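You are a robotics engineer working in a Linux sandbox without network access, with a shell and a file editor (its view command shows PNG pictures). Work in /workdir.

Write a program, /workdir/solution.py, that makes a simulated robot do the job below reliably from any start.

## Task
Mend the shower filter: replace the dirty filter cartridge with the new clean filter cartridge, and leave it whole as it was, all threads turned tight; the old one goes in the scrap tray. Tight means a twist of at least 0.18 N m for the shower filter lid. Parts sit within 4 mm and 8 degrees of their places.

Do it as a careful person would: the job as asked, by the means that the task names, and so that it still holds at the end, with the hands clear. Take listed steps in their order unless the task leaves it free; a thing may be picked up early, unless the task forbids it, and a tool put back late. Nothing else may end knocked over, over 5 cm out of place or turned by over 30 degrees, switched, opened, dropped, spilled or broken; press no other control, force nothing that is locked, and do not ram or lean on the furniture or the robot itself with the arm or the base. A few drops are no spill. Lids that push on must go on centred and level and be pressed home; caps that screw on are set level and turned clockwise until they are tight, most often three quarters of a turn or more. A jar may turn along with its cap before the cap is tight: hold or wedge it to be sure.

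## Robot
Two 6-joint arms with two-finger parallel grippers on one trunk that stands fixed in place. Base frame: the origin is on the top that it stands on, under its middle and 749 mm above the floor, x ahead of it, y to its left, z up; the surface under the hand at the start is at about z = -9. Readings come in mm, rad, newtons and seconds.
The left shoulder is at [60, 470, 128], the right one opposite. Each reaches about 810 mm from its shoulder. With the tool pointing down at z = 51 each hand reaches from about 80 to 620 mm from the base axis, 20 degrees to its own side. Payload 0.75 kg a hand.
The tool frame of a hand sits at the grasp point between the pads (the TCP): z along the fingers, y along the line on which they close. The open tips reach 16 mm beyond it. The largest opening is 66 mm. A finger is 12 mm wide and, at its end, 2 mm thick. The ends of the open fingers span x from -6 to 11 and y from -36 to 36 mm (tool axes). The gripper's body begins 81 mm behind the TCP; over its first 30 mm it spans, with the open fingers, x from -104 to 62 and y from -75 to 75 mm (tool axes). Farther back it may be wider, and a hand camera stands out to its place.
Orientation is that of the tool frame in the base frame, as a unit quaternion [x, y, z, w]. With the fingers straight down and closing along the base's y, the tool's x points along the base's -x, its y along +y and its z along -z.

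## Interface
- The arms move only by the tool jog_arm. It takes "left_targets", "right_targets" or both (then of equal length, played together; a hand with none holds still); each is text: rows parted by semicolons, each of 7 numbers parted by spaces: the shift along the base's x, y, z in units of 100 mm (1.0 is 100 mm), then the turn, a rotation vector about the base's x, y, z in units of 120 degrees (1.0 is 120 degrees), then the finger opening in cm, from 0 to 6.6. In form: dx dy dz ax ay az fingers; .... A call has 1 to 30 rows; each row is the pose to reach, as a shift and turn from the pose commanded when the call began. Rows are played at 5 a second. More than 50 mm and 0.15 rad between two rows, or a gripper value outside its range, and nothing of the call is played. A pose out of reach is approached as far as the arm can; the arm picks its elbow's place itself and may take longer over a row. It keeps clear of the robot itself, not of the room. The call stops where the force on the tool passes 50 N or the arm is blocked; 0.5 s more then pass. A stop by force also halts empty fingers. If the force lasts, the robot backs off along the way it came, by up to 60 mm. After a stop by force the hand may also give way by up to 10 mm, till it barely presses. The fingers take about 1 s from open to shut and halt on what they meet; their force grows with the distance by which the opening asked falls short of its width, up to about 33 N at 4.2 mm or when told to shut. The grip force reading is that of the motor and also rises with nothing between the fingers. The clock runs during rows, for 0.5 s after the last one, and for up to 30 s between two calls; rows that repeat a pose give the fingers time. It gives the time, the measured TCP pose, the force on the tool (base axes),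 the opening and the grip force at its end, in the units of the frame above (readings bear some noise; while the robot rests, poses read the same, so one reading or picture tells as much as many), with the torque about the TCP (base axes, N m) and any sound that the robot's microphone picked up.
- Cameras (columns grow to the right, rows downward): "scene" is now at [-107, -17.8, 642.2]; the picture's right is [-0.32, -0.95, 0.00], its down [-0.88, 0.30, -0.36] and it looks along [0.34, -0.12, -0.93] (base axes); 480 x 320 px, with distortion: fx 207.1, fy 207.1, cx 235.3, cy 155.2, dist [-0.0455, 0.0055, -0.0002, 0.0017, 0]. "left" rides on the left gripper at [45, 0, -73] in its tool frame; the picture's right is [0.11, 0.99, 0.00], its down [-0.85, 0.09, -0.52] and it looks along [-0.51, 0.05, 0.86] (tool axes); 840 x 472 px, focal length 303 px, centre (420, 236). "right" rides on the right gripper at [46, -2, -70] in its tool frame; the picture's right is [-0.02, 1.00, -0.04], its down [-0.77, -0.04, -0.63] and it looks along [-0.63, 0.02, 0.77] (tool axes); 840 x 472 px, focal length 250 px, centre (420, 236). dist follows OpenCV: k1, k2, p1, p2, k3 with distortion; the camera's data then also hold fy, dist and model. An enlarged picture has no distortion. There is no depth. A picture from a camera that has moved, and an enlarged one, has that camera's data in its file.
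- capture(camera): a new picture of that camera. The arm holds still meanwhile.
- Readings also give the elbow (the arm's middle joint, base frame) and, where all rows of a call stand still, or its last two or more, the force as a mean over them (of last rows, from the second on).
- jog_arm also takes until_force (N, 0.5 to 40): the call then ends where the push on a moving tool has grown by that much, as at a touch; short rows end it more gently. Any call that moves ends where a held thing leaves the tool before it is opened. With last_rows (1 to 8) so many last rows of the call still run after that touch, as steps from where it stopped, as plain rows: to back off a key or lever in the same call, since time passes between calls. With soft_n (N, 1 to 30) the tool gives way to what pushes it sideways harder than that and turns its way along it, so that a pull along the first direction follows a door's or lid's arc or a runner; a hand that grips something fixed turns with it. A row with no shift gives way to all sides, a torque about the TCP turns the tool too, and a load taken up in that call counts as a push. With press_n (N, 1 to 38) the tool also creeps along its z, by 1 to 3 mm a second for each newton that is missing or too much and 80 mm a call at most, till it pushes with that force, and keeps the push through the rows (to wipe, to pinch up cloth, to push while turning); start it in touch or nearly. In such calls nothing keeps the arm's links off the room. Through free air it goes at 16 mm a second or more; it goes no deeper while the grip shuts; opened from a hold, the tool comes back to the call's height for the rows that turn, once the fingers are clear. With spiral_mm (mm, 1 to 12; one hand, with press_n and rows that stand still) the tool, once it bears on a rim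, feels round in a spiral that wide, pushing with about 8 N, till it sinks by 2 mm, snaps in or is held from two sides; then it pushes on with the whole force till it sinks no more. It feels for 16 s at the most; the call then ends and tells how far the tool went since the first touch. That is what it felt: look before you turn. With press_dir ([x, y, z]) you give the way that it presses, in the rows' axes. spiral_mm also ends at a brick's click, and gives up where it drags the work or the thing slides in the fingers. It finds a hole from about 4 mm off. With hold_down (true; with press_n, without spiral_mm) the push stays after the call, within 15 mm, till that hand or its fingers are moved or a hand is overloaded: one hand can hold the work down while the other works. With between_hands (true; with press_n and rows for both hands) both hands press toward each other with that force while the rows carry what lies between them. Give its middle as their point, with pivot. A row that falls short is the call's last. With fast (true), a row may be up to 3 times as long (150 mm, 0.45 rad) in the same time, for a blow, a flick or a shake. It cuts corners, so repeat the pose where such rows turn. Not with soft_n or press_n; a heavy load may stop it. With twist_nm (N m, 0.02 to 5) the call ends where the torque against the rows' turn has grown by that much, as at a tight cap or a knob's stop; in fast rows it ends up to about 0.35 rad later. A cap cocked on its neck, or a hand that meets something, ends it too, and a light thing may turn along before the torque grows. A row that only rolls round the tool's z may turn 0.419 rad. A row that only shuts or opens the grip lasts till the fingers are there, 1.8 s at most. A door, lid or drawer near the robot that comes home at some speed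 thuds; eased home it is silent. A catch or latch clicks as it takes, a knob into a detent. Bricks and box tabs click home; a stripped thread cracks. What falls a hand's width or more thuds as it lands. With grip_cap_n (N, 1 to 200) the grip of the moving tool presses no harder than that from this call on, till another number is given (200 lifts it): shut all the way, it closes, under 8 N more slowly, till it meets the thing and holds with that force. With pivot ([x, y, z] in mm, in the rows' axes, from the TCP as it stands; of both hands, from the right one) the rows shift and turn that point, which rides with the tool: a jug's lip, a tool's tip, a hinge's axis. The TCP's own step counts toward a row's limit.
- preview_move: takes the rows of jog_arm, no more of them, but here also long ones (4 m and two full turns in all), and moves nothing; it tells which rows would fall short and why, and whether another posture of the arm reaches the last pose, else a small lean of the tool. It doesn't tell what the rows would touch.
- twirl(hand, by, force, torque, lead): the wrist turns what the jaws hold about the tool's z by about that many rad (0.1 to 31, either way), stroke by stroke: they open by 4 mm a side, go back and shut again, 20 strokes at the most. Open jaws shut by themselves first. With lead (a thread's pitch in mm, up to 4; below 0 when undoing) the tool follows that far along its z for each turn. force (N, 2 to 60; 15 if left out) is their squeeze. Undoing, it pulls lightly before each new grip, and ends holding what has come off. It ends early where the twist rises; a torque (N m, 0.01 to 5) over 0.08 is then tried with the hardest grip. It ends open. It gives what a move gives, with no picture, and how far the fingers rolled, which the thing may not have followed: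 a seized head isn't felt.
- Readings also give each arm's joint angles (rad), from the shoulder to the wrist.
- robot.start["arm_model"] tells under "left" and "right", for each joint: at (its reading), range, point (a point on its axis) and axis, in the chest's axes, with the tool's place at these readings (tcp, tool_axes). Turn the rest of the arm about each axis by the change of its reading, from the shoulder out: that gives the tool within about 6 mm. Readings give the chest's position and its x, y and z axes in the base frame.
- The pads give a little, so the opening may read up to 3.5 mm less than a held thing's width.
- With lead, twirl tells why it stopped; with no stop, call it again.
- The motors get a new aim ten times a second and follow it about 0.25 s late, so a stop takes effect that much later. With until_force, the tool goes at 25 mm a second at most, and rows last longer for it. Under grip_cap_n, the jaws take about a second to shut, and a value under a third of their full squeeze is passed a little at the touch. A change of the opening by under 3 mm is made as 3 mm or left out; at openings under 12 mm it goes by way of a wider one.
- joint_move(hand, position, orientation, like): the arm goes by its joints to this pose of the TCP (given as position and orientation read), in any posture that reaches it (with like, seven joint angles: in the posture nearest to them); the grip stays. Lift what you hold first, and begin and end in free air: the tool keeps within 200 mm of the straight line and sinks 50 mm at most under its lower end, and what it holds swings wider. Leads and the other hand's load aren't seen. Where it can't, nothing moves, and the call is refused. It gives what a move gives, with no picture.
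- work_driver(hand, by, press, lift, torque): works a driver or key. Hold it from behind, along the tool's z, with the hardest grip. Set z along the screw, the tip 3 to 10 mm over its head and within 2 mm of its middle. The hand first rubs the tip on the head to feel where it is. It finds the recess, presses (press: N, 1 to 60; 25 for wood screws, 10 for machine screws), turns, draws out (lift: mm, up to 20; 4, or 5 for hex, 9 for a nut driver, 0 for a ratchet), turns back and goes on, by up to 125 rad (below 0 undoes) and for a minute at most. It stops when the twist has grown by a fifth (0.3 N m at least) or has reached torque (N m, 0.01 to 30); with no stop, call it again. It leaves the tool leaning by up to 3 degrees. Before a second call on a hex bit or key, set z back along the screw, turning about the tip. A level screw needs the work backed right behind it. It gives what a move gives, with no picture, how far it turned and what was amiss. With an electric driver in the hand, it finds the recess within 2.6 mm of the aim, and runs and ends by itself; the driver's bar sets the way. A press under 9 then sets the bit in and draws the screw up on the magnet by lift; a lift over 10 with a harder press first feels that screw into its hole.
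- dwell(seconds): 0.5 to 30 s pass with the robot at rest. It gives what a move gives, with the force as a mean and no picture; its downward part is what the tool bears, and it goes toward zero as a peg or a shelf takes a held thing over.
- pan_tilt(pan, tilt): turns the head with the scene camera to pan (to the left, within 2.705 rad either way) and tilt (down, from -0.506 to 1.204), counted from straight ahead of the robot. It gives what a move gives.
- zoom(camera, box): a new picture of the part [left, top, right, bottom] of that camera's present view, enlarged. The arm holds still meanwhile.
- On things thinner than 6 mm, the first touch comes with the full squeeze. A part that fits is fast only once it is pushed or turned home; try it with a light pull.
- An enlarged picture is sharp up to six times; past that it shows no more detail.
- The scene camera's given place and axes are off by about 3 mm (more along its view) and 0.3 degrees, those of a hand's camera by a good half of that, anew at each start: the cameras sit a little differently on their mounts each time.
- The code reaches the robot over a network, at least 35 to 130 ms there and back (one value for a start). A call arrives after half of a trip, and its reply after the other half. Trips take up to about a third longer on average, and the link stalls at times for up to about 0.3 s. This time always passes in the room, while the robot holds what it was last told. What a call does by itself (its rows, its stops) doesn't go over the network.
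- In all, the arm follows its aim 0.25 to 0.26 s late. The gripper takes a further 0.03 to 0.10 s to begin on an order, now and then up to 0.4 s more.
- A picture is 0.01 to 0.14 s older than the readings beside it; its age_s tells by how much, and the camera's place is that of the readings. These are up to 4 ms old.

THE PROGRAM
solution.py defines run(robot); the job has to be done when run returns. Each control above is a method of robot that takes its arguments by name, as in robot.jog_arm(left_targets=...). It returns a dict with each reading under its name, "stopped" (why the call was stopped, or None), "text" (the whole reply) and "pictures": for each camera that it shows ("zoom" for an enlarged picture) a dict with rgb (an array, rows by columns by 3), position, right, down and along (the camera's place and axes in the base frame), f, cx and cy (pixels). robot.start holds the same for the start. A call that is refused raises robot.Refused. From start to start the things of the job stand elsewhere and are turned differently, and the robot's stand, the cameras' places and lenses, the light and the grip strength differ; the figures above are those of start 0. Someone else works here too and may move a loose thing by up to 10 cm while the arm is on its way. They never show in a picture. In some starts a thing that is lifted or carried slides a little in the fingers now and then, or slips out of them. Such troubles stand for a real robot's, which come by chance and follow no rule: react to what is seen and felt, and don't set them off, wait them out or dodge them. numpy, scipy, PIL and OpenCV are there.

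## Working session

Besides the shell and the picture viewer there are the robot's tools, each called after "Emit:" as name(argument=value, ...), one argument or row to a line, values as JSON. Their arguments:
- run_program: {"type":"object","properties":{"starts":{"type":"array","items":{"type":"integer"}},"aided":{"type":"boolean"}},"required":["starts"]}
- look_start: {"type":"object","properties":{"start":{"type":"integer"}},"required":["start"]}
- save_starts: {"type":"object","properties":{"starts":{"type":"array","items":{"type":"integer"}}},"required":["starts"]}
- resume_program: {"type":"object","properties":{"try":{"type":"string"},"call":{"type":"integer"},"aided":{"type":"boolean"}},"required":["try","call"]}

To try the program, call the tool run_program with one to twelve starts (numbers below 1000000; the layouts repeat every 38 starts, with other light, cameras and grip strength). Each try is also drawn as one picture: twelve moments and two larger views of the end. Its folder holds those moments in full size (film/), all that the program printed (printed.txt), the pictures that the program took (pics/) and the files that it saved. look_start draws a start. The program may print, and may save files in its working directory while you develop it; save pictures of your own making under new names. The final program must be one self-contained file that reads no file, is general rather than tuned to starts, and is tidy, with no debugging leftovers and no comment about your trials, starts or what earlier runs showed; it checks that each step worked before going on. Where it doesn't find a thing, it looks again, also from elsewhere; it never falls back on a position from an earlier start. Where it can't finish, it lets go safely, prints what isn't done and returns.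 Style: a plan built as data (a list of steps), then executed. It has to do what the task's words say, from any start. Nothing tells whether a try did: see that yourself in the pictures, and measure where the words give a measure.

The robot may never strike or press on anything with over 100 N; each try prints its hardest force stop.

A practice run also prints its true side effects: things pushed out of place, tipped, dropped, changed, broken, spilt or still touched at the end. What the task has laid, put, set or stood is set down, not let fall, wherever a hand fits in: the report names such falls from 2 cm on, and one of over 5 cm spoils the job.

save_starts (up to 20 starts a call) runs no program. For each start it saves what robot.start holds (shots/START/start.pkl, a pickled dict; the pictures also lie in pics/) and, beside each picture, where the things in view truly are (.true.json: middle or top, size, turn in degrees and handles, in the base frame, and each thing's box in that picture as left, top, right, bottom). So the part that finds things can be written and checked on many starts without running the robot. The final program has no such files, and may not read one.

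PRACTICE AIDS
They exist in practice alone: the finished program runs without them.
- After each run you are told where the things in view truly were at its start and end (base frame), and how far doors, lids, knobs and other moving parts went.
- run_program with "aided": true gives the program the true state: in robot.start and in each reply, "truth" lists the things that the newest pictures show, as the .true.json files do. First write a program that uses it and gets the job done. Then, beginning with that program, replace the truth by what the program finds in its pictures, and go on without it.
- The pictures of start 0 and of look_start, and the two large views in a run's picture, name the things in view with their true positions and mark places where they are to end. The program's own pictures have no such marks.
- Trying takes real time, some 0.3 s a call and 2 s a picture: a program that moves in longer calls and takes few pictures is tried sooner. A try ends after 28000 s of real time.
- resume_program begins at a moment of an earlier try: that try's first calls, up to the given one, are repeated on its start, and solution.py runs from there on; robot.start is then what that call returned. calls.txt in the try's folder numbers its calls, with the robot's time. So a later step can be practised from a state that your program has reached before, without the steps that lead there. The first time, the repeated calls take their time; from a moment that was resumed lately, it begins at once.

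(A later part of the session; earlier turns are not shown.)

Emit:
run_program(
  starts=[1000,1001,1002,1003,1004,1005,1006,1007,1008,1009,1010,1011],
)

```text
start 1000: the program ran to its end; ended at 530 s after 417 calls; force stops 0; side effects: none; picture: runs/052_start1000/film.png
truly, at the start (base frame, mm): shower filter housing middle [132.0, 137.0, 32.0], turned 74.0 degrees; clean filter cartridge middle [238.0, 145.0, 41.0], turned -79.0 degrees; shower filter lid middle [132.0, 137.0, 96.0], turned 74.0 degrees; scrap tray top [189.0, -146.0, -4.0], turned 88.0 degrees; scrap tray middle [189.0, -146.0, 6.0], turned 88.0 degrees
truly, at the end (base frame, mm): shower filter housing middle [131.0, 142.0, 32.0], turned 76.0 degrees; clean filter cartridge middle [131.0, 142.0, 55.0], turned -89.0 degrees; shower filter lid middle [131.0, 142.0, 96.0], turned -177.0 degrees; dirty filter cartridge middle [181.0, -136.0, 45.0], turned 77.0 degrees; scrap tray top [189.0, -147.0, -4.0], turned 88.0 degrees; scrap tray middle [189.0, -147.0, 6.0], turned 88.0 degrees
Done: the dirty cartridge is in the tray, the clean one is in the filter, and the lid is tight at 0.37 N m.

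start 1001: the program ran to its end; ended at 522 s after 419 calls; force stops 0; side effects: none; picture: runs/052_start1001/film.png
truly, at the start (base frame, mm): shower filter housing middle [212.0, -108.0, 37.0], turned -97.0 degrees; clean filter cartridge middle [163.0, -201.0, 46.0], turned -118.0 degrees; shower filter lid middle [212.0, -108.0, 104.0], turned -97.0 degrees; dirty filter cartridge middle [212.0, -108.0, 61.0], turned -97.0 degrees; scrap tray top [97.0, 134.0, -1.0], turned -91.0 degrees; leaflet middle [453.0, 26.0, 122.0], turned -82.0 degrees; scrap tray middle [97.0, 134.0, 10.0], turned -91.0 degrees
truly, at the end (base frame, mm): shower filter housing middle [214.0, -112.0, 37.0], turned -93.0 degrees; clean filter cartridge middle [214.0, -113.0, 61.0], turned -125.0 degrees; shower filter lid middle [214.0, -112.0, 104.0], turned 175.0 degrees; dirty filter cartridge middle [97.0, 139.0, 50.0], turned -72.0 degrees; scrap tray top [97.0, 134.0, -1.0], turned -91.0 degrees
Done: the dirty cartridge is in the tray, the clean one is in the filter, and the lid is tight at 0.52 N m.

start 1002: the program ran to its end; ended at 436 s after 371 calls; force stops 0; side effects: none; picture: runs/052_start1002/film.png
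truly, at the start (base frame, mm): shower filter housing middle [109.0, 112.0, 37.0], turned 113.0 degrees; clean filter cartridge middle [115.0, 254.0, 45.0], turned 7.0 degrees; shower filter lid middle [109.0, 112.0, 101.0], turned 59.0 degrees; scrap tray top [217.0, -151.0, 2.0], turned 110.0 degrees; scrap tray middle [217.0, -151.0, 12.0], turned 110.0 degrees
truly, at the end (base frame, mm): shower filter housing middle [113.0, 116.0, 37.0], turned 112.0 degrees; clean filter cartridge middle [112.0, 116.0, 59.0], turned -120.0 degrees; shower filter lid middle [113.0, 116.0, 99.0], turned 0.0 degrees; dirty filter cartridge middle [219.0, -151.0, 49.0], turned 88.0 degrees; scrap tray top [217.0, -151.0, 2.0], turned 110.0 degrees; scrap tray middle [217.0, -151.0, 12.0], turned 110.0 degrees
Done: the dirty cartridge is in the tray, the clean one is in the filter, and the lid is tight at 0.48 N m.

start 1003: the program ran to its end; ended at 481 s after 381 calls; force stops 0; side effects: none; picture: runs/052_start1003/film.png
truly, at the start (base frame, mm): shower filter housing middle [189.0, 134.0, 40.0], turned -20.0 degrees; clean filter cartridge middle [175.0, -201.0, 49.0], turned -113.0 degrees; shower filter lid middle [189.0, 134.0, 107.0], turned -20.0 degrees; dirty filter cartridge middle [189.0, 134.0, 64.0], turned -20.0 degrees; scrap tray top [96.0, 239.0, 2.0], turned -84.0 degrees; leaflet middle [443.0, 133.0, 121.0], turned -84.0 degrees; scrap tray middle [96.0, 239.0, 14.0], turned -84.0 degrees
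truly, at the end (base frame, mm): shower filter housing middle [187.0, 137.0, 40.0], turned -22.0 degrees; clean filter cartridge middle [187.0, 138.0, 64.0], turned -23.0 degrees; shower filter lid middle [187.0, 137.0, 107.0], turned -180.0 degrees; dirty filter cartridge middle [100.0, 244.0, 53.0], turned 108.0 degrees; scrap tray top [96.0, 239.0, 2.0], turned -84.0 degrees; leaflet middle [443.0, 133.0, 121.0], turned -84.0 degrees; scrap tray middle [96.0, 239.0, 14.0], turned -84.0 degrees
Done: the dirty cartridge is in the tray, the clean one is in the filter, and the lid is tight at 0.57 N m.

start 1004: the program ran to its end; ended at 453 s after 364 calls; force stops 0; side effects: none; picture: runs/052_start1004/film.png
truly, at the start (base frame, mm): shower filter housing middle [157.0, -68.0, 39.0], turned -55.0 degrees; clean filter cartridge middle [68.0, -184.0, 48.0], turned 63.0 degrees; shower filter lid middle [157.0, -68.0, 104.0], turned -84.0 degrees; dirty filter cartridge middle [157.0, -68.0, 62.0], turned -55.0 degrees; scrap tray top [95.0, 175.0, 3.0], turned -99.0 degrees; leaflet middle [342.0, -44.0, 134.0], turned -91.0 degrees; scrap tray middle [95.0, 175.0, 14.0], turned -99.0 degrees
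truly, at the end (base frame, mm): shower filter housing middle [156.0, -71.0, 39.0], turned -54.0 degrees; clean filter cartridge middle [156.0, -71.0, 62.0], turned 52.0 degrees; shower filter lid middle [156.0, -71.0, 102.0], turned 48.0 degrees; dirty filter cartridge middle [95.0, 175.0, 52.0], turned 2.0 degrees; scrap tray top [95.0, 174.0, 3.0], turned -99.0 degrees; scrap tray middle [95.0, 174.0, 14.0], turned -99.0 degrees; leaflet middle [342.0, -44.0, 134.0], turned -91.0 degrees
Done: the dirty cartridge is in the tray, the clean one is in the filter, and the lid is tight at 0.36 N m.

start 1005: the program ran to its end; ended at 441 s after 369 calls; force stops 0; side effects: none; picture: runs/052_start1005/film.png
truly, at the start (base frame, mm): shower filter housing middle [164.0, 42.0, 35.0], turned 59.0 degrees; clean filter cartridge middle [23.0, 136.0, 43.0], turned -86.0 degrees; shower filter lid middle [164.0, 42.0, 94.0], turned -125.0 degrees; dirty filter cartridge middle [164.0, 42.0, 56.0], turned 59.0 degrees; scrap tray top [113.0, -204.0, 2.0], turned 88.0 degrees; scrap tray middle [113.0, -204.0, 12.0], turned 88.0 degrees
truly, at the end (base frame, mm): shower filter housing middle [163.0, 36.0, 35.0], turned 59.0 degrees; clean filter cartridge middle [164.0, 36.0, 56.0], turned -105.0 degrees; shower filter lid middle [163.0, 36.0, 93.0], turned 154.0 degrees; dirty filter cartridge middle [127.0, -192.0, 47.0], turned 55.0 degrees; scrap tray top [113.0, -204.0, 2.0], turned 88.0 degrees; scrap tray middle [113.0, -204.0, 12.0], turned 88.0 degrees
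Done: the dirty cartridge is in the tray, the clean one is in the filter, and the lid is tight at 0.33 N m.

start 1006: the program ran to its end; ended at 535 s after 407 calls; force stops 0; side effects: none; picture: runs/052_start1006/film.png
truly, at the start (base frame, mm): shower filter housing middle [8.0, 162.0, 31.0], turned 135.0 degrees; clean filter cartridge middle [0.0, 321.0, 40.0], turned -19.0 degrees; shower filter lid middle [8.0, 162.0, 95.0], turned -176.0 degrees; scrap tray top [135.0, -98.0, -3.0], turned 105.0 degrees
truly, at the end (base frame, mm): shower filter housing middle [9.0, 175.0, 31.0], turned 133.0 degrees; clean filter cartridge middle [9.0, 176.0, 54.0], turned 52.0 degrees; shower filter lid middle [9.0, 175.0, 93.0], turned -159.0 degrees; dirty filter cartridge middle [146.0, -83.0, 44.0], turned 152.0 degrees; scrap tray top [136.0, -98.0, -3.0], turned 105.0 degrees
While trying to set the lid level on its thread: no arm can move the lid.
Done: the dirty cartridge is in the tray, the clean one is in the filter, and the lid is tight at 0.31 N m.

start 1007: the program ran to its end; ended at 488 s after 393 calls; force stops 0; side effects: none; picture: runs/052_start1007/film.png
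truly, at the start (base frame, mm): shower filter housing middle [9.0, 100.0, 36.0], turned 115.0 degrees; clean filter cartridge middle [260.0, 86.0, 44.0], turned -143.0 degrees; shower filter lid middle [9.0, 100.0, 97.0], turned -44.0 degrees; scrap tray top [133.0, -102.0, 2.0], turned 90.0 degrees
truly, at the end (base frame, mm): shower filter housing middle [8.0, 99.0, 36.0], turned 119.0 degrees; clean filter cartridge middle [9.0, 100.0, 57.0], turned -168.0 degrees; shower filter lid middle [8.0, 99.0, 96.0], turned -29.0 degrees; dirty filter cartridge middle [145.0, -82.0, 48.0], turned 132.0 degrees; scrap tray top [133.0, -102.0, 2.0], turned 90.0 degrees
While trying to stand the filter back where it was: no arm can move the filter.
Done: the dirty cartridge is in the tray, the clean one is in the filter, and the lid is tight at 0.51 N m.

start 1008: the program ran to its end; ended at 451 s after 379 calls; force stops 0; side effects: none; picture: runs/052_start1008/film.png
truly, at the start (base frame, mm): shower filter housing middle [112.0, 130.0, 36.0], turned 100.0 degrees; clean filter cartridge middle [86.0, 222.0, 45.0], turned 82.0 degrees; shower filter lid middle [112.0, 130.0, 99.0], turned -86.0 degrees; dirty filter cartridge middle [112.0, 130.0, 58.0], turned 100.0 degrees; scrap tray top [66.0, -168.0, 2.0], turned 103.0 degrees
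truly, at the end (base frame, mm): shower filter housing middle [113.0, 132.0, 36.0], turned 102.0 degrees; clean filter cartridge middle [114.0, 132.0, 58.0], turned -175.0 degrees; shower filter lid middle [113.0, 132.0, 98.0], turned 137.0 degrees; dirty filter cartridge middle [67.0, -169.0, 49.0], turned 53.0 degrees; scrap tray top [66.0, -168.0, 2.0], turned 103.0 degrees
Done: the dirty cartridge is in the tray, the clean one is in the filter, and the lid is tight at 0.34 N m.

start 1009: the program ran to its end; ended at 468 s after 386 calls; force stops 0; side effects: none; picture: runs/052_start1009/film.png
truly, at the start (base frame, mm): shower filter housing middle [209.0, 3.0, 38.0], turned 78.0 degrees; clean filter cartridge middle [84.0, 59.0, 47.0], turned 177.0 degrees; shower filter lid middle [209.0, 3.0, 105.0], turned 78.0 degrees; dirty filter cartridge middle [209.0, 3.0, 63.0], turned 78.0 degrees; scrap tray top [30.0, -251.0, 0.0], turned 90.0 degrees; scrap tray middle [30.0, -251.0, 11.0], turned 90.0 degrees
truly, at the end (base frame, mm): shower filter housing middle [212.0, 7.0, 38.0], turned 79.0 degrees; clean filter cartridge middle [212.0, 6.0, 63.0], turned -148.0 degrees; shower filter lid middle [212.0, 7.0, 105.0], turned 146.0 degrees; dirty filter cartridge middle [38.0, -235.0, 51.0], turned -41.0 degrees; scrap tray top [30.0, -251.0, 0.0], turned 90.0 degrees; scrap tray middle [30.0, -251.0, 11.0], turned 90.0 degrees
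Done: the dirty cartridge is in the tray, the clean one is in the filter, and the lid is tight at 0.52 N m.

start 1010: the program ran to its end; ended at 454 s after 372 calls; force stops 0; side effects: none; picture: runs/052_start1010/film.png
truly, at the start (base frame, mm): shower filter housing middle [121.0, -156.0, 37.0], turned -100.0 degrees; clean filter cartridge middle [171.0, -300.0, 45.0], turned 57.0 degrees; shower filter lid middle [121.0, -156.0, 97.0], turned -15.0 degrees; scrap tray top [130.0, 196.0, 3.0], turned -89.0 degrees; leaflet middle [419.0, -70.0, 139.0], turned -92.0 degrees
truly, at the end (base frame, mm): shower filter housing middle [124.0, -159.0, 37.0], turned -98.0 degrees; clean filter cartridge middle [124.0, -159.0, 58.0], turned 120.0 degrees; shower filter lid middle [124.0, -159.0, 96.0], turned 120.0 degrees; dirty filter cartridge middle [129.0, 192.0, 49.0], turned -32.0 degrees; scrap tray top [130.0, 196.0, 3.0], turned -89.0 degrees; scrap tray middle [130.0, 196.0, 15.0], turned -89.0 degrees; leaflet middle [419.0, -70.0, 139.0], turned -92.0 degrees
Done: the dirty cartridge is in the tray, the clean one is in the filter, and the lid is tight at 0.31 N m.

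start 1011: the program ran to its end; ended at 526 s after 435 calls; force stops 0; side effects: none; picture: runs/052_start1011/film.png
truly, at the start (base frame, mm): shower filter housing middle [287.0, 54.0, 31.0], turned 51.0 degrees; clean filter cartridge middle [189.0, 47.0, 40.0], turned -105.0 degrees; shower filter lid middle [287.0, 54.0, 96.0], turned -180.0 degrees; dirty filter cartridge middle [287.0, 54.0, 54.0], turned 51.0 degrees; scrap tray top [144.0, -163.0, -6.0], turned 78.0 degrees; scrap tray middle [144.0, -163.0, 5.0], turned 78.0 degrees
truly, at the end (base frame, mm): shower filter housing middle [283.0, 63.0, 31.0], turned 53.0 degrees; clean filter cartridge middle [283.0, 63.0, 54.0], turned -92.0 degrees; shower filter lid middle [283.0, 63.0, 96.0], turned -100.0 degrees; dirty filter cartridge middle [148.0, -160.0, 44.0], turned 19.0 degrees; scrap tray top [144.0, -163.0, -6.0], turned 78.0 degrees; scrap tray middle [144.0, -163.0, 5.0], turned 78.0 degrees
While trying to set the lid level on its thread: the lid is not where it was.
Done: the dirty cartridge is in the tray, the clean one is in the filter, and the lid is tight at 0.60 N m.
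```

View /workdir/runs/052_start1006/film.png

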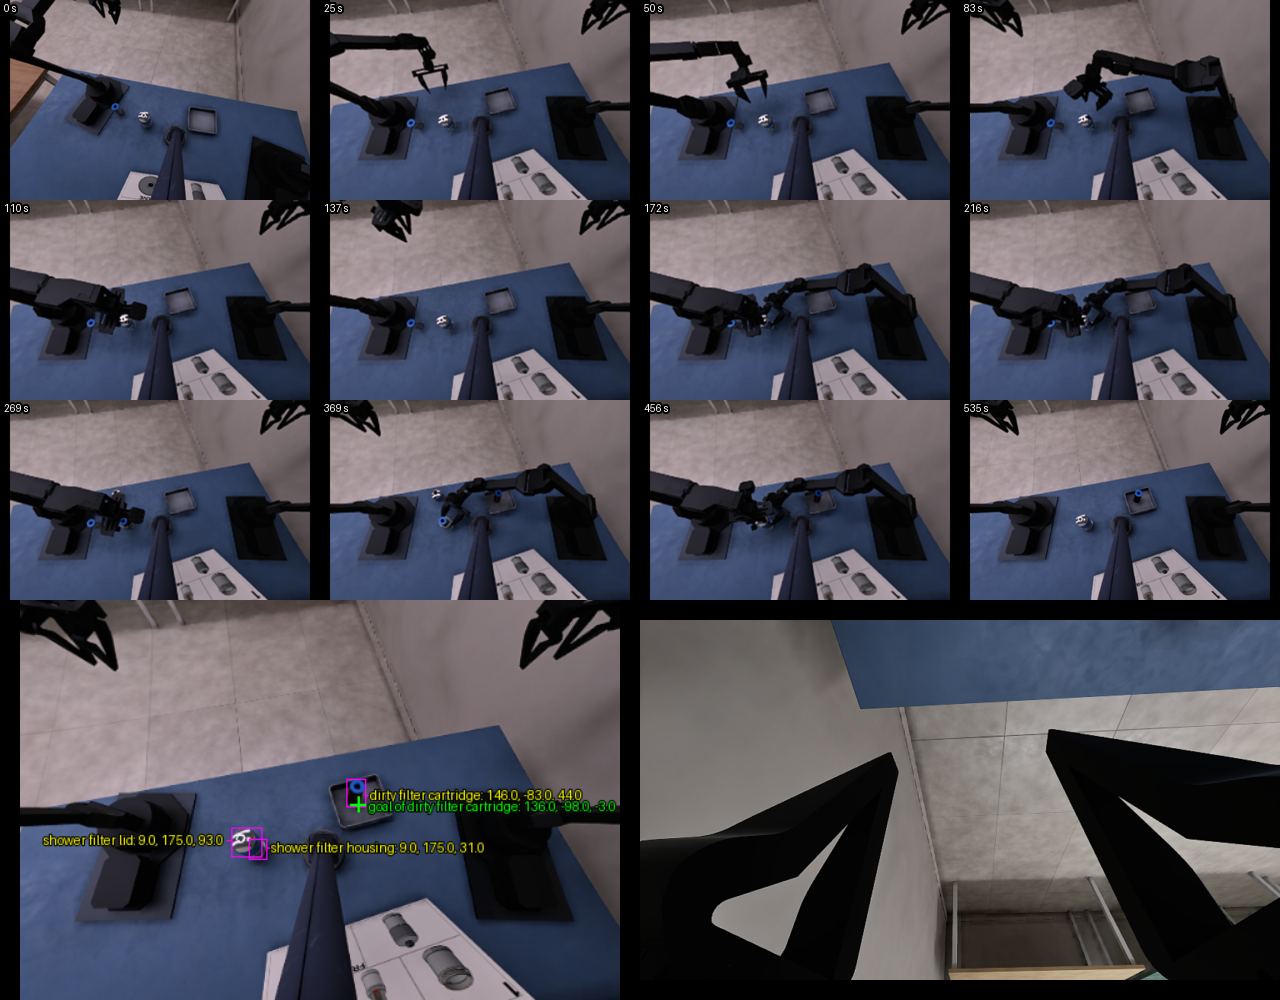

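```bash
cd /workdir && cp solution.py final_052.py && ls runs/052_start1006 runs/052_start1006/film; ls shots/0 shots/0/pics 2>/dev/null | head -20; cat shots/0/pics/*scene*.true.json 2>/dev/null | head -c 2500
```

```text
runs/052_start1006:
calls.txt
film
film.png
pics
printed.txt
solution.py

runs/052_start1006/film:
00_0s.png
01_25s.png
02_50s.png
03_83s.png
04_110s.png
05_137s.png
06_172s.png
07_216s.png
08_269s.png
09_369s.png
10_456s.png
11_535s.png
shots/0:
pics
start.pkl

shots/0/pics:
000_left.json
000_left.png
000_left.true.json
000_right.json
000_right.png
000_right.true.json
000_scene.json
000_scene.png
000_scene.true.json
{"time_s": 0.0, "things": [{"name": "shower filter housing", "centre": [200.0, -145.0, 27.0], "size": [52.0, 52.0, 73.0], "yaw": -102.0, "tilt": 0, "foot_top_z": [-9.0, 64.0], "box": [234, 129, 249, 141]}, {"name": "clean filter cartridge", "centre": [92.0, -26.0, 35.0], "size": [35.0, 35.0, 89.0], "yaw": -13.0, "tilt": 0, "foot_top_z": [-9.0, 80.0], "box": [209, 158, 223, 178]}, {"name": "shower filter lid", "centre": [200.0, -145.0, 87.0], "size": [53.0, 53.0, 65.0], "yaw": -151.0, "tilt": 0, "foot_top_z": [54.0, 120.0], "box": [233, 110, 252, 133]}, {"name": "scrap tray", "top": [68.0, -215.0, -5.0], "size": [139.0, 113.0], "yaw": 13.0}, {"name": "leaflet", "centre": [427.0, -119.0, 133.0], "size": [451.0, 207.0, 285.0], "yaw": -60.0, "tilt": 0, "foot_top_z": [-9.0, 276.0], "box": [123, -20, 273, 141]}, {"name": "scrap tray", "centre": [68.0, -215.0, 6.0], "size": [151.0, 125.0, 30.0], "yaw": 13.0, "tilt": 0, "foot_top_z": [-9.0, 20.0], "box": [247, 134, 305, 189]}]}
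```

Emit:
run_program(
  starts=[1012,1013,1014,1015,1016,1017,1018,1019,1020,1021,1022,1023],
)

```text
start 1012: the program ran to its end; ended at 612 s after 527 calls; force stops 0; side effects: none; picture: runs/053_start1012/film.png
truly, at the start (base frame, mm): shower filter housing middle [80.0, 67.0, 31.0], turned 85.0 degrees; clean filter cartridge middle [312.0, 125.0, 39.0], turned 10.0 degrees; shower filter lid middle [80.0, 67.0, 92.0], turned 85.0 degrees; scrap tray top [150.0, -122.0, -4.0], turned -6.0 degrees; scrap tray middle [150.0, -122.0, 6.0], turned -6.0 degrees
truly, at the end (base frame, mm): shower filter housing middle [81.0, 66.0, 31.0], turned 78.0 degrees; clean filter cartridge middle [81.0, 66.0, 53.0], turned 56.0 degrees; shower filter lid middle [81.0, 66.0, 92.0], turned 161.0 degrees; dirty filter cartridge middle [143.0, -121.0, 43.0], turned 72.0 degrees; scrap tray top [150.0, -122.0, -4.0], turned -6.0 degrees
Done: the dirty cartridge is in the tray, the clean one is in the filter, and the lid is tight at 0.49 N m.

start 1013: the program ran to its end; ended at 479 s after 378 calls; force stops 0; side effects: none; picture: runs/053_start1013/film.png
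truly, at the start (base frame, mm): shower filter housing middle [117.0, -181.0, 39.0], turned -170.0 degrees; clean filter cartridge middle [152.0, -98.0, 47.0], turned 3.0 degrees; shower filter lid middle [117.0, -181.0, 102.0], turned -69.0 degrees; dirty filter cartridge middle [117.0, -181.0, 61.0], turned -170.0 degrees; scrap tray top [142.0, 149.0, 3.0], turned -83.0 degrees; leaflet middle [426.0, -101.0, 142.0], turned -78.0 degrees
truly, at the end (base frame, mm): shower filter housing middle [117.0, -182.0, 39.0], turned -169.0 degrees; clean filter cartridge middle [116.0, -181.0, 61.0], turned 8.0 degrees; shower filter lid middle [117.0, -182.0, 101.0], turned -140.0 degrees; dirty filter cartridge middle [138.0, 137.0, 51.0], turned -85.0 degrees; leaflet middle [426.0, -101.0, 142.0], turned -78.0 degrees; scrap tray middle [142.0, 149.0, 14.0], turned -83.0 degrees
Done: the dirty cartridge is in the tray, the clean one is in the filter, and the lid is tight at 0.38 N m.

start 1014: the program ran to its end; ended at 472 s after 371 calls; force stops 0; side effects: none; picture: runs/053_start1014/film.png
truly, at the start (base frame, mm): shower filter housing middle [215.0, -162.0, 33.0], turned -170.0 degrees; clean filter cartridge middle [165.0, 37.0, 41.0], turned -2.0 degrees; shower filter lid middle [215.0, -162.0, 95.0], turned -170.0 degrees; dirty filter cartridge middle [215.0, -162.0, 55.0], turned -170.0 degrees; scrap tray top [82.0, 272.0, -2.0], turned -79.0 degrees; leaflet middle [458.0, 58.0, 135.0], turned -89.0 degrees; scrap tray middle [82.0, 272.0, 9.0], turned -79.0 degrees
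truly, at the end (base frame, mm): shower filter housing middle [216.0, -167.0, 33.0], turned -169.0 degrees; clean filter cartridge middle [217.0, -167.0, 55.0], turned -17.0 degrees; shower filter lid middle [216.0, -167.0, 95.0], turned 99.0 degrees; dirty filter cartridge middle [70.0, 278.0, 45.0], turned 41.0 degrees; scrap tray top [82.0, 272.0, -2.0], turned -79.0 degrees; scrap tray middle [82.0, 272.0, 9.0], turned -79.0 degrees; leaflet middle [458.0, 58.0, 135.0], turned -89.0 degrees
Done: the dirty cartridge is in the tray, the clean one is in the filter, and the lid is tight at 0.32 N m.

start 1015: the program ran to its end; ended at 552 s after 459 calls; force stops 0; side effects: none; picture: runs/053_start1015/film.png
truly, at the start (base frame, mm): shower filter housing middle [84.0, 72.0, 31.0], turned -41.0 degrees; clean filter cartridge middle [109.0, -40.0, 39.0], turned -82.0 degrees; shower filter lid middle [84.0, 72.0, 89.0], turned -41.0 degrees; scrap tray top [41.0, 251.0, -1.0], turned -75.0 degrees
truly, at the end (base frame, mm): shower filter housing middle [84.0, 71.0, 31.0], turned -41.0 degrees; clean filter cartridge middle [84.0, 71.0, 52.0], turned -122.0 degrees; shower filter lid middle [84.0, 71.0, 89.0], turned 105.0 degrees; dirty filter cartridge middle [33.0, 236.0, 43.0], turned -177.0 degrees; scrap tray middle [40.0, 250.0, 11.0], turned -75.0 degrees
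Done: the dirty cartridge is in the tray, the clean one is in the filter, and the lid is tight at 0.37 N m.

start 1016: the program ran to its end; ended at 732 s after 642 calls; force stops 0; side effects: none; picture: runs/053_start1016/film.png
truly, at the start (base frame, mm): shower filter housing middle [42.0, 98.0, 34.0], turned 127.0 degrees; clean filter cartridge middle [124.0, 0.0, 43.0], turned 148.0 degrees; shower filter lid middle [42.0, 98.0, 95.0], turned -53.0 degrees; scrap tray top [49.0, -159.0, 1.0], turned 88.0 degrees
truly, at the end (base frame, mm): shower filter housing middle [43.0, 97.0, 34.0], turned 123.0 degrees; clean filter cartridge middle [43.0, 97.0, 56.0], turned 146.0 degrees; shower filter lid middle [43.0, 97.0, 94.0], turned -146.0 degrees; dirty filter cartridge middle [64.0, -141.0, 47.0], turned 84.0 degrees; scrap tray top [49.0, -160.0, 1.0], turned 88.0 degrees
While trying to unscrew the lid and stand it aside: the left arm was held up: stopped (left hand): the held thing left the tool; the commanded pose is now the measured one.
While trying to unscrew the lid and stand it aside: the filter has left the fingers.
While trying to put the dirty cartridge in the scrap tray: there is no way to put the dirty cartridge down as it is held.
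While trying to put the dirty cartridge in the scrap tray: there is no way to put the dirty cartridge down as it is held.
While trying to put the dirty cartridge in the scrap tray: there is no way to put the dirty cartridge down as it is held.
Done: the dirty cartridge is in the tray, the clean one is in the filter, and the lid is tight at 0.36 N m.

start 1017: the program ran to its end; ended at 454 s after 371 calls; force stops 0; side effects: none; picture: runs/053_start1017/film.png
truly, at the start (base frame, mm): shower filter housing middle [113.0, 106.0, 31.0], turned 120.0 degrees; clean filter cartridge middle [134.0, 230.0, 40.0], turned -53.0 degrees; shower filter lid middle [113.0, 106.0, 98.0], turned 114.0 degrees; scrap tray top [93.0, -166.0, -5.0], turned 78.0 degrees
truly, at the end (base frame, mm): shower filter housing middle [120.0, 109.0, 31.0], turned 116.0 degrees; clean filter cartridge middle [121.0, 108.0, 54.0], turned 29.0 degrees; shower filter lid middle [120.0, 109.0, 96.0], turned -25.0 degrees; dirty filter cartridge middle [94.0, -163.0, 44.0], turned 51.0 degrees; scrap tray middle [94.0, -165.0, 6.0], turned 78.0 degrees
Done: the dirty cartridge is in the tray, the clean one is in the filter, and the lid is tight at 0.36 N m.

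start 1018: the program ran to its end; ended at 477 s after 383 calls; force stops 0; side effects: none; picture: runs/053_start1018/film.png
truly, at the start (base frame, mm): shower filter housing middle [168.0, 85.0, 34.0], turned 92.0 degrees; clean filter cartridge middle [89.0, 123.0, 43.0], turned 8.0 degrees; shower filter lid middle [168.0, 85.0, 100.0], turned 92.0 degrees; dirty filter cartridge middle [168.0, 85.0, 58.0], turned 92.0 degrees; scrap tray top [107.0, -151.0, -3.0], turned 107.0 degrees
truly, at the end (base frame, mm): shower filter housing middle [166.0, 91.0, 34.0], turned 90.0 degrees; clean filter cartridge middle [167.0, 91.0, 58.0], turned 16.0 degrees; shower filter lid middle [166.0, 91.0, 100.0], turned -107.0 degrees; dirty filter cartridge middle [115.0, -134.0, 47.0], turned 82.0 degrees; scrap tray top [107.0, -151.0, -3.0], turned 107.0 degrees; scrap tray middle [107.0, -151.0, 7.0], turned 107.0 degrees
Done: the dirty cartridge is in the tray, the clean one is in the filter, and the lid is tight at 0.58 N m.

start 1019: the program ran to its end; ended at 427 s after 349 calls; force stops 0; side effects: none; picture: runs/053_start1019/film.png
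truly, at the start (base frame, mm): shower filter housing middle [111.0, 95.0, 36.0], turned 94.0 degrees; clean filter cartridge middle [28.0, 173.0, 45.0], turned -82.0 degrees; shower filter lid middle [111.0, 95.0, 103.0], turned -28.0 degrees; scrap tray top [128.0, -118.0, 0.0], turned 93.0 degrees
truly, at the end (base frame, mm): shower filter housing middle [114.0, 101.0, 36.0], turned 96.0 degrees; clean filter cartridge middle [114.0, 101.0, 60.0], turned -66.0 degrees; shower filter lid middle [114.0, 101.0, 102.0], turned 127.0 degrees; dirty filter cartridge middle [127.0, -122.0, 49.0], turned 94.0 degrees; scrap tray top [128.0, -118.0, 0.0], turned 93.0 degrees
Done: the dirty cartridge is in the tray, the clean one is in the filter, and the lid is tight at 0.41 N m.

start 1020: the program ran to its end; ended at 489 s after 381 calls; force stops 0; side effects: none; picture: runs/053_start1020/film.png
truly, at the start (base frame, mm): shower filter housing middle [194.0, -55.0, 30.0], turned -30.0 degrees; clean filter cartridge middle [99.0, -64.0, 38.0], turned 34.0 degrees; shower filter lid middle [194.0, -55.0, 91.0], turned 146.0 degrees; dirty filter cartridge middle [194.0, -55.0, 52.0], turned -30.0 degrees; scrap tray top [51.0, 183.0, -4.0], turned 110.0 degrees; leaflet middle [439.0, 107.0, 115.0], turned -92.0 degrees; scrap tray middle [51.0, 183.0, 6.0], turned 110.0 degrees
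truly, at the end (base frame, mm): shower filter housing middle [190.0, -58.0, 30.0], turned -35.0 degrees; clean filter cartridge middle [191.0, -58.0, 52.0], turned 0.0 degrees; shower filter lid middle [190.0, -58.0, 91.0], turned -144.0 degrees; dirty filter cartridge middle [54.0, 181.0, 42.0], turned -55.0 degrees; scrap tray top [51.0, 183.0, -4.0], turned 110.0 degrees; leaflet middle [439.0, 107.0, 115.0], turned -92.0 degrees
Done: the dirty cartridge is in the tray, the clean one is in the filter, and the lid is tight at 0.41 N m.

start 1021: the program ran to its end; ended at 451 s after 365 calls; force stops 0; side effects: none; picture: runs/053_start1021/film.png
truly, at the start (base frame, mm): shower filter housing middle [143.0, 54.0, 34.0], turned 53.0 degrees; clean filter cartridge middle [100.0, 198.0, 43.0], turned -178.0 degrees; shower filter lid middle [143.0, 54.0, 102.0], turned -160.0 degrees; dirty filter cartridge middle [143.0, 54.0, 59.0], turned 53.0 degrees; scrap tray top [47.0, -173.0, -4.0], turned 89.0 degrees; scrap tray middle [47.0, -173.0, 8.0], turned 89.0 degrees
truly, at the end (base frame, mm): shower filter housing middle [148.0, 61.0, 34.0], turned 53.0 degrees; clean filter cartridge middle [148.0, 62.0, 59.0], turned -173.0 degrees; shower filter lid middle [148.0, 61.0, 102.0], turned 97.0 degrees; dirty filter cartridge middle [46.0, -171.0, 48.0], turned 66.0 degrees
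Done: the dirty cartridge is in the tray, the clean one is in the filter, and the lid is tight at 0.39 N m.

start 1022: the program ran to its end; ended at 515 s after 407 calls; force stops 0; side effects: none; picture: runs/053_start1022/film.png
truly, at the start (base frame, mm): shower filter housing middle [64.0, 187.0, 38.0], turned 126.0 degrees; clean filter cartridge middle [203.0, 55.0, 46.0], turned 79.0 degrees; shower filter lid middle [64.0, 187.0, 101.0], turned -73.0 degrees; dirty filter cartridge middle [64.0, 187.0, 60.0], turned 126.0 degrees; scrap tray top [0.0, -178.0, 2.0], turned 90.0 degrees
truly, at the end (base frame, mm): shower filter housing middle [67.0, 190.0, 38.0], turned 123.0 degrees; clean filter cartridge middle [67.0, 190.0, 60.0], turned 64.0 degrees; shower filter lid middle [67.0, 190.0, 100.0], turned -39.0 degrees; dirty filter cartridge middle [1.0, -187.0, 50.0], turned 160.0 degrees; scrap tray top [-2.0, -182.0, 2.0], turned 90.0 degrees
Done: the dirty cartridge is in the tray, the clean one is in the filter, and the lid is tight at 0.41 N m.

start 1023: the program ran to its end; ended at 630 s after 524 calls; force stops 0; side effects: none; picture: runs/053_start1023/film.png
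truly, at the start (base frame, mm): shower filter housing middle [101.0, -2.0, 36.0], turned 46.0 degrees; clean filter cartridge middle [248.0, 82.0, 45.0], turned -85.0 degrees; shower filter lid middle [101.0, -2.0, 99.0], turned 98.0 degrees; scrap tray top [77.0, -259.0, 1.0], turned 80.0 degrees; scrap tray middle [77.0, -259.0, 11.0], turned 80.0 degrees
truly, at the end (base frame, mm): shower filter housing middle [102.0, 0.0, 36.0], turned 47.0 degrees; clean filter cartridge middle [102.0, 0.0, 59.0], turned -45.0 degrees; shower filter lid middle [102.0, 0.0, 99.0], turned 72.0 degrees; dirty filter cartridge middle [76.0, -257.0, 49.0], turned -110.0 degrees; scrap tray top [77.0, -259.0, 1.0], turned 80.0 degrees; scrap tray middle [77.0, -259.0, 11.0], turned 80.0 degrees
Done: the dirty cartridge is in the tray, the clean one is in the filter, and the lid is tight at 0.36 N m.
```

Emit:
run_program(
  starts=[1024,1025,1026,1027,1028,1029,1030,1031,1032,1033,1034,1035],
)

```text
start 1024: the program ran to its end; ended at 462 s after 390 calls; force stops 0; side effects: none; picture: runs/054_start1024/film.png
truly, at the start (base frame, mm): shower filter housing middle [126.0, -4.0, 37.0], turned -144.0 degrees; clean filter cartridge middle [10.0, -106.0, 46.0], turned 72.0 degrees; shower filter lid middle [126.0, -4.0, 99.0], turned 68.0 degrees; scrap tray top [122.0, 194.0, 4.0], turned -95.0 degrees; leaflet middle [363.0, -88.0, 122.0], turned -79.0 degrees; scrap tray middle [122.0, 194.0, 14.0], turned -95.0 degrees
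truly, at the end (base frame, mm): shower filter housing middle [126.0, -2.0, 37.0], turned -142.0 degrees; clean filter cartridge middle [126.0, -3.0, 59.0], turned -78.0 degrees; shower filter lid middle [126.0, -2.0, 97.0], turned -118.0 degrees; dirty filter cartridge middle [122.0, 196.0, 49.0], turned -137.0 degrees; scrap tray top [122.0, 194.0, 4.0], turned -95.0 degrees; leaflet middle [363.0, -88.0, 122.0], turned -79.0 degrees; scrap tray middle [122.0, 194.0, 14.0], turned -95.0 degrees
Done: the dirty cartridge is in the tray, the clean one is in the filter, and the lid is tight at 0.39 N m.

start 1025: the program ran to its end; ended at 573 s after 469 calls; force stops 0; side effects: none; picture: runs/054_start1025/film.png
truly, at the start (base frame, mm): shower filter housing middle [86.0, 81.0, 32.0], turned -10.0 degrees; clean filter cartridge middle [159.0, -116.0, 40.0], turned 111.0 degrees; shower filter lid middle [86.0, 81.0, 95.0], turned -142.0 degrees; scrap tray top [143.0, 273.0, -3.0], turned -80.0 degrees; scrap tray middle [143.0, 273.0, 8.0], turned -80.0 degrees; leaflet middle [395.0, 32.0, 124.0], turned -106.0 degrees
truly, at the end (base frame, mm): shower filter housing middle [85.0, 81.0, 32.0], turned -10.0 degrees; clean filter cartridge middle [85.0, 81.0, 54.0], turned 121.0 degrees; shower filter lid middle [85.0, 81.0, 94.0], turned -157.0 degrees; dirty filter cartridge middle [141.0, 279.0, 44.0], turned -114.0 degrees; scrap tray top [143.0, 273.0, -3.0], turned -80.0 degrees; scrap tray middle [143.0, 273.0, 8.0], turned -80.0 degrees
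Done: the dirty cartridge is in the tray, the clean one is in the filter, and the lid is tight at 0.61 N m.

start 1026: the program ran to its end; ended at 457 s after 379 calls; force stops 0; side effects: none; picture: runs/054_start1026/film.png
truly, at the start (base frame, mm): shower filter housing middle [200.0, -145.0, 27.0], turned -102.0 degrees; clean filter cartridge middle [92.0, -26.0, 35.0], turned -13.0 degrees; shower filter lid middle [200.0, -145.0, 87.0], turned -151.0 degrees; dirty filter cartridge middle [200.0, -145.0, 48.0], turned -102.0 degrees; scrap tray top [68.0, -215.0, -5.0], turned 13.0 degrees; leaflet middle [427.0, -119.0, 133.0], turned -60.0 degrees; scrap tray middle [68.0, -215.0, 6.0], turned 13.0 degrees
truly, at the end (base frame, mm): shower filter housing middle [197.0, -151.0, 27.0], turned -101.0 degrees; clean filter cartridge middle [196.0, -151.0, 48.0], turned 57.0 degrees; shower filter lid middle [197.0, -151.0, 86.0], turned 152.0 degrees; dirty filter cartridge middle [78.0, -198.0, 39.0], turned -83.0 degrees; scrap tray top [68.0, -215.0, -5.0], turned 13.0 degrees; leaflet middle [427.0, -119.0, 133.0], turned -60.0 degrees; scrap tray middle [68.0, -215.0, 6.0], turned 13.0 degrees
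Done: the dirty cartridge is in the tray, the clean one is in the filter, and the lid is tight at 0.44 N m.

start 1027: the program ran to its end; ended at 472 s after 371 calls; force stops 0; side effects: none; picture: runs/054_start1027/film.png
truly, at the start (base frame, mm): shower filter housing middle [200.0, 39.0, 41.0], turned 75.0 degrees; clean filter cartridge middle [222.0, 189.0, 50.0], turned 126.0 degrees; shower filter lid middle [200.0, 39.0, 108.0], turned -173.0 degrees; dirty filter cartridge middle [200.0, 39.0, 65.0], turned 75.0 degrees; scrap tray top [88.0, -157.0, 3.0], turned 80.0 degrees; scrap tray middle [88.0, -157.0, 13.0], turned 80.0 degrees
truly, at the end (base frame, mm): shower filter housing middle [202.0, 42.0, 41.0], turned 76.0 degrees; clean filter cartridge middle [202.0, 42.0, 65.0], turned 115.0 degrees; shower filter lid middle [202.0, 42.0, 108.0], turned -86.0 degrees; dirty filter cartridge middle [89.0, -159.0, 54.0], turned 86.0 degrees; scrap tray top [88.0, -157.0, 3.0], turned 80.0 degrees; scrap tray middle [88.0, -157.0, 13.0], turned 80.0 degrees
Done: the dirty cartridge is in the tray, the clean one is in the filter, and the lid is tight at 0.61 N m.

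start 1028: the program ran to its end; ended at 546 s after 448 calls; force stops 0; side effects: none; picture: runs/054_start1028/film.png
truly, at the start (base frame, mm): shower filter housing middle [113.0, 176.0, 33.0], turned 115.0 degrees; clean filter cartridge middle [167.0, 35.0, 42.0], turned 172.0 degrees; shower filter lid middle [113.0, 176.0, 99.0], turned -14.0 degrees; dirty filter cartridge middle [113.0, 176.0, 57.0], turned 115.0 degrees; scrap tray top [50.0, -160.0, -4.0], turned 87.0 degrees
truly, at the end (base frame, mm): shower filter housing middle [114.0, 182.0, 33.0], turned 117.0 degrees; clean filter cartridge middle [114.0, 181.0, 57.0], turned -110.0 degrees; shower filter lid middle [114.0, 182.0, 98.0], turned -67.0 degrees; dirty filter cartridge middle [61.0, -154.0, 46.0], turned 146.0 degrees; scrap tray top [50.0, -160.0, -4.0], turned 87.0 degrees
Done: the dirty cartridge is in the tray, the clean one is in the filter, and the lid is tight at 0.42 N m.

start 1029: the program ran to its end; ended at 434 s after 366 calls; force stops 0; side effects: none; picture: runs/054_start1029/film.png
truly, at the start (base frame, mm): shower filter housing middle [257.0, -142.0, 35.0], turned -94.0 degrees; clean filter cartridge middle [167.0, -198.0, 44.0], turned -93.0 degrees; shower filter lid middle [257.0, -142.0, 96.0], turned -94.0 degrees; dirty filter cartridge middle [257.0, -142.0, 57.0], turned -94.0 degrees; scrap tray top [101.0, 179.0, 1.0], turned -88.0 degrees; leaflet middle [524.0, -117.0, 130.0], turned -82.0 degrees
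truly, at the end (base frame, mm): shower filter housing middle [253.0, -148.0, 35.0], turned -94.0 degrees; clean filter cartridge middle [252.0, -148.0, 57.0], turned -102.0 degrees; shower filter lid middle [253.0, -148.0, 96.0], turned -93.0 degrees; dirty filter cartridge middle [104.0, 183.0, 48.0], turned -47.0 degrees; scrap tray top [101.0, 179.0, 1.0], turned -88.0 degrees; scrap tray middle [101.0, 179.0, 12.0], turned -88.0 degrees; leaflet middle [524.0, -117.0, 130.0], turned -82.0 degrees
While trying to set the lid level on its thread: something has been moved.
Done: the dirty cartridge is in the tray, the clean one is in the filter, and the lid is tight at 0.42 N m.

start 1030: the program ran to its end; ended at 509 s after 401 calls; force stops 0; side effects: none; picture: runs/054_start1030/film.png
truly, at the start (base frame, mm): shower filter housing middle [94.0, -129.0, 34.0], turned -60.0 degrees; clean filter cartridge middle [200.0, 126.0, 42.0], turned 70.0 degrees; shower filter lid middle [94.0, -129.0, 97.0], turned 1.0 degrees; scrap tray top [22.0, 218.0, -2.0], turned -67.0 degrees; leaflet middle [373.0, 163.0, 131.0], turned -62.0 degrees; scrap tray middle [22.0, 218.0, 9.0], turned -67.0 degrees
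truly, at the end (base frame, mm): shower filter housing middle [94.0, -130.0, 34.0], turned -60.0 degrees; clean filter cartridge middle [95.0, -130.0, 57.0], turned 78.0 degrees; shower filter lid middle [94.0, -130.0, 97.0], turned 129.0 degrees; dirty filter cartridge middle [15.0, 213.0, 46.0], turned -174.0 degrees; leaflet middle [373.0, 163.0, 131.0], turned -62.0 degrees
Done: the dirty cartridge is in the tray, the clean one is in the filter, and the lid is tight at 0.55 N m.

start 1031: the program ran to its end; ended at 628 s after 541 calls; force stops 0; side effects: none; picture: runs/054_start1031/film.png
truly, at the start (base frame, mm): shower filter housing middle [90.0, 54.0, 29.0], turned -107.0 degrees; clean filter cartridge middle [184.0, -16.0, 37.0], turned -68.0 degrees; shower filter lid middle [90.0, 54.0, 87.0], turned -107.0 degrees; scrap tray top [105.0, 168.0, -3.0], turned 1.0 degrees; leaflet middle [405.0, 94.0, 133.0], turned -89.0 degrees; scrap tray middle [105.0, 168.0, 9.0], turned 1.0 degrees
truly, at the end (base frame, mm): shower filter housing middle [95.0, 55.0, 29.0], turned -106.0 degrees; clean filter cartridge middle [95.0, 56.0, 50.0], turned -66.0 degrees; shower filter lid middle [95.0, 55.0, 87.0], turned 135.0 degrees; dirty filter cartridge middle [108.0, 171.0, 41.0], turned -115.0 degrees; scrap tray top [105.0, 168.0, -3.0], turned 1.0 degrees; leaflet middle [405.0, 94.0, 133.0], turned -89.0 degrees; scrap tray middle [105.0, 168.0, 9.0], turned 1.0 degrees
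While trying to unscrew the lid and stand it aside: there is no room to hold the filter.
Done: the dirty cartridge is in the tray, the clean one is in the filter, and the lid is tight at 0.34 N m.

start 1032: the program ran to its end; ended at 596 s after 493 calls; force stops 0; side effects: none; picture: runs/054_start1032/film.png
truly, at the start (base frame, mm): shower filter housing middle [106.0, -87.0, 38.0], turned -133.0 degrees; clean filter cartridge middle [134.0, -290.0, 47.0], turned -90.0 degrees; shower filter lid middle [106.0, -87.0, 104.0], turned -133.0 degrees; scrap tray top [124.0, 207.0, 1.0], turned -87.0 degrees; leaflet middle [458.0, 79.0, 126.0], turned -84.0 degrees
truly, at the end (base frame, mm): shower filter housing middle [108.0, -91.0, 38.0], turned -132.0 degrees; clean filter cartridge middle [109.0, -91.0, 62.0], turned 25.0 degrees; shower filter lid middle [108.0, -91.0, 104.0], turned -82.0 degrees; dirty filter cartridge middle [130.0, 208.0, 52.0], turned 137.0 degrees; scrap tray top [124.0, 207.0, 1.0], turned -87.0 degrees; scrap tray middle [124.0, 207.0, 13.0], turned -87.0 degrees; leaflet middle [458.0, 79.0, 126.0], turned -84.0 degrees
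While trying to seat the clean cartridge in the housing: the filter is not where it was.
Done: the dirty cartridge is in the tray, the clean one is in the filter, and the lid is tight at 0.40 N m.

start 1033: the program ran to its end; ended at 230 s after 200 calls; force stops 0; side effects: none; picture: runs/054_start1033/film.png
truly, at the start (base frame, mm): shower filter housing middle [97.0, -77.0, 32.0], turned -101.0 degrees; clean filter cartridge middle [250.0, 147.0, 40.0], turned 43.0 degrees; shower filter lid middle [97.0, -77.0, 95.0], turned 150.0 degrees; scrap tray top [96.0, 206.0, -3.0], turned 68.0 degrees; leaflet middle [443.0, 212.0, 135.0], turned -87.0 degrees; scrap tray middle [96.0, 206.0, 9.0], turned 68.0 degrees
truly, at the end (base frame, mm): shower filter housing middle [98.0, -82.0, 32.0], turned -101.0 degrees; clean filter cartridge middle [250.0, 147.0, 40.0], turned 43.0 degrees; shower filter lid middle [25.0, -139.0, 28.0], turned -121.0 degrees; dirty filter cartridge middle [98.0, -82.0, 54.0], turned -101.0 degrees; scrap tray top [96.0, 206.0, -3.0], turned 68.0 degrees; leaflet middle [443.0, 212.0, 135.0], turned -87.0 degrees; scrap tray middle [96.0, 206.0, 9.0], turned 68.0 degrees
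While trying to put the dirty cartridge in the scrap tray: the left arm cannot reach that far.
While trying to put the dirty cartridge in the scrap tray: the left arm cannot reach that far.
While trying to put the dirty cartridge in the scrap tray: the left arm cannot reach that far.
While trying to put the dirty cartridge in the scrap tray: the left arm cannot reach that far.
While trying to put the dirty cartridge in the scrap tray: the left arm cannot reach that far.
While trying to put the dirty cartridge in the scrap tray: the left arm cannot reach that far.
While trying to put the dirty cartridge in the scrap tray: the left arm cannot reach that far.
While trying to put the dirty cartridge in the scrap tray: the left arm cannot reach that far.
Not done: put the dirty cartridge in the scrap tray; seat the clean cartridge in the housing; set the lid level on its thread; turn the lid tight; stand the filter back where it was; clear the hands and look the work over.

start 1034: the program ran to its end; ended at 493 s after 408 calls; force stops 0; side effects: none; picture: runs/054_start1034/film.png
truly, at the start (base frame, mm): shower filter housing middle [199.0, -115.0, 31.0], turned -141.0 degrees; clean filter cartridge middle [107.0, -126.0, 39.0], turned -108.0 degrees; shower filter lid middle [199.0, -115.0, 90.0], turned 30.0 degrees; dirty filter cartridge middle [199.0, -115.0, 52.0], turned -141.0 degrees; scrap tray top [48.0, 158.0, -2.0], turned -90.0 degrees; leaflet middle [422.0, -151.0, 122.0], turned -87.0 degrees; scrap tray middle [48.0, 158.0, 10.0], turned -90.0 degrees
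truly, at the end (base frame, mm): shower filter housing middle [195.0, -122.0, 31.0], turned -141.0 degrees; clean filter cartridge middle [194.0, -121.0, 52.0], turned -122.0 degrees; shower filter lid middle [195.0, -122.0, 89.0], turned 136.0 degrees; dirty filter cartridge middle [45.0, 155.0, 43.0], turned 162.0 degrees; scrap tray top [47.0, 154.0, -2.0], turned -90.0 degrees; leaflet middle [422.0, -151.0, 122.0], turned -87.0 degrees
Done: the dirty cartridge is in the tray, the clean one is in the filter, and the lid is tight at 0.45 N m.

start 1035: the program ran to its end; ended at 492 s after 402 calls; force stops 0; side effects: none; picture: runs/054_start1035/film.png
truly, at the start (base frame, mm): shower filter housing middle [111.0, 0.0, 37.0], turned 105.0 degrees; clean filter cartridge middle [201.0, 188.0, 45.0], turned -126.0 degrees; shower filter lid middle [111.0, 0.0, 98.0], turned 105.0 degrees; scrap tray top [158.0, -169.0, 3.0], turned -161.0 degrees; scrap tray middle [158.0, -169.0, 14.0], turned -161.0 degrees
truly, at the end (base frame, mm): shower filter housing middle [114.0, -7.0, 37.0], turned 104.0 degrees; clean filter cartridge middle [115.0, -6.0, 59.0], turned -107.0 degrees; shower filter lid middle [114.0, -7.0, 98.0], turned -67.0 degrees; dirty filter cartridge middle [155.0, -170.0, 49.0], turned 92.0 degrees; scrap tray top [158.0, -167.0, 3.0], turned -161.0 degrees; scrap tray middle [158.0, -167.0, 14.0], turned -161.0 degrees
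Done: the dirty cartridge is in the tray, the clean one is in the filter, and the lid is tight at 0.46 N m.
```

```bash
cd /workdir && tail -22 runs/054_start1033/calls.txt | cut -c1-260
```

```text
179 204.4 s joint_move
180 204.5 s zoom
181 206.9 s joint_move
182 208.2 s joint_move
183 208.2 s zoom
184 210.3 s joint_move
185 210.4 s zoom
186 212.5 s joint_move
187 212.6 s zoom
188 213.4 s zoom
189 215.5 s jog_arm
190 215.5 s zoom
191 218.2 s jog_arm
192 219.2 s jog_arm
193 220.7 s jog_arm
194 222.1 s jog_arm
195 223.0 s jog_arm
196 224.4 s jog_arm
197 226.4 s jog_arm
198 227.6 s joint_move
199 228.9 s joint_move
200 230.1 s joint_move
```

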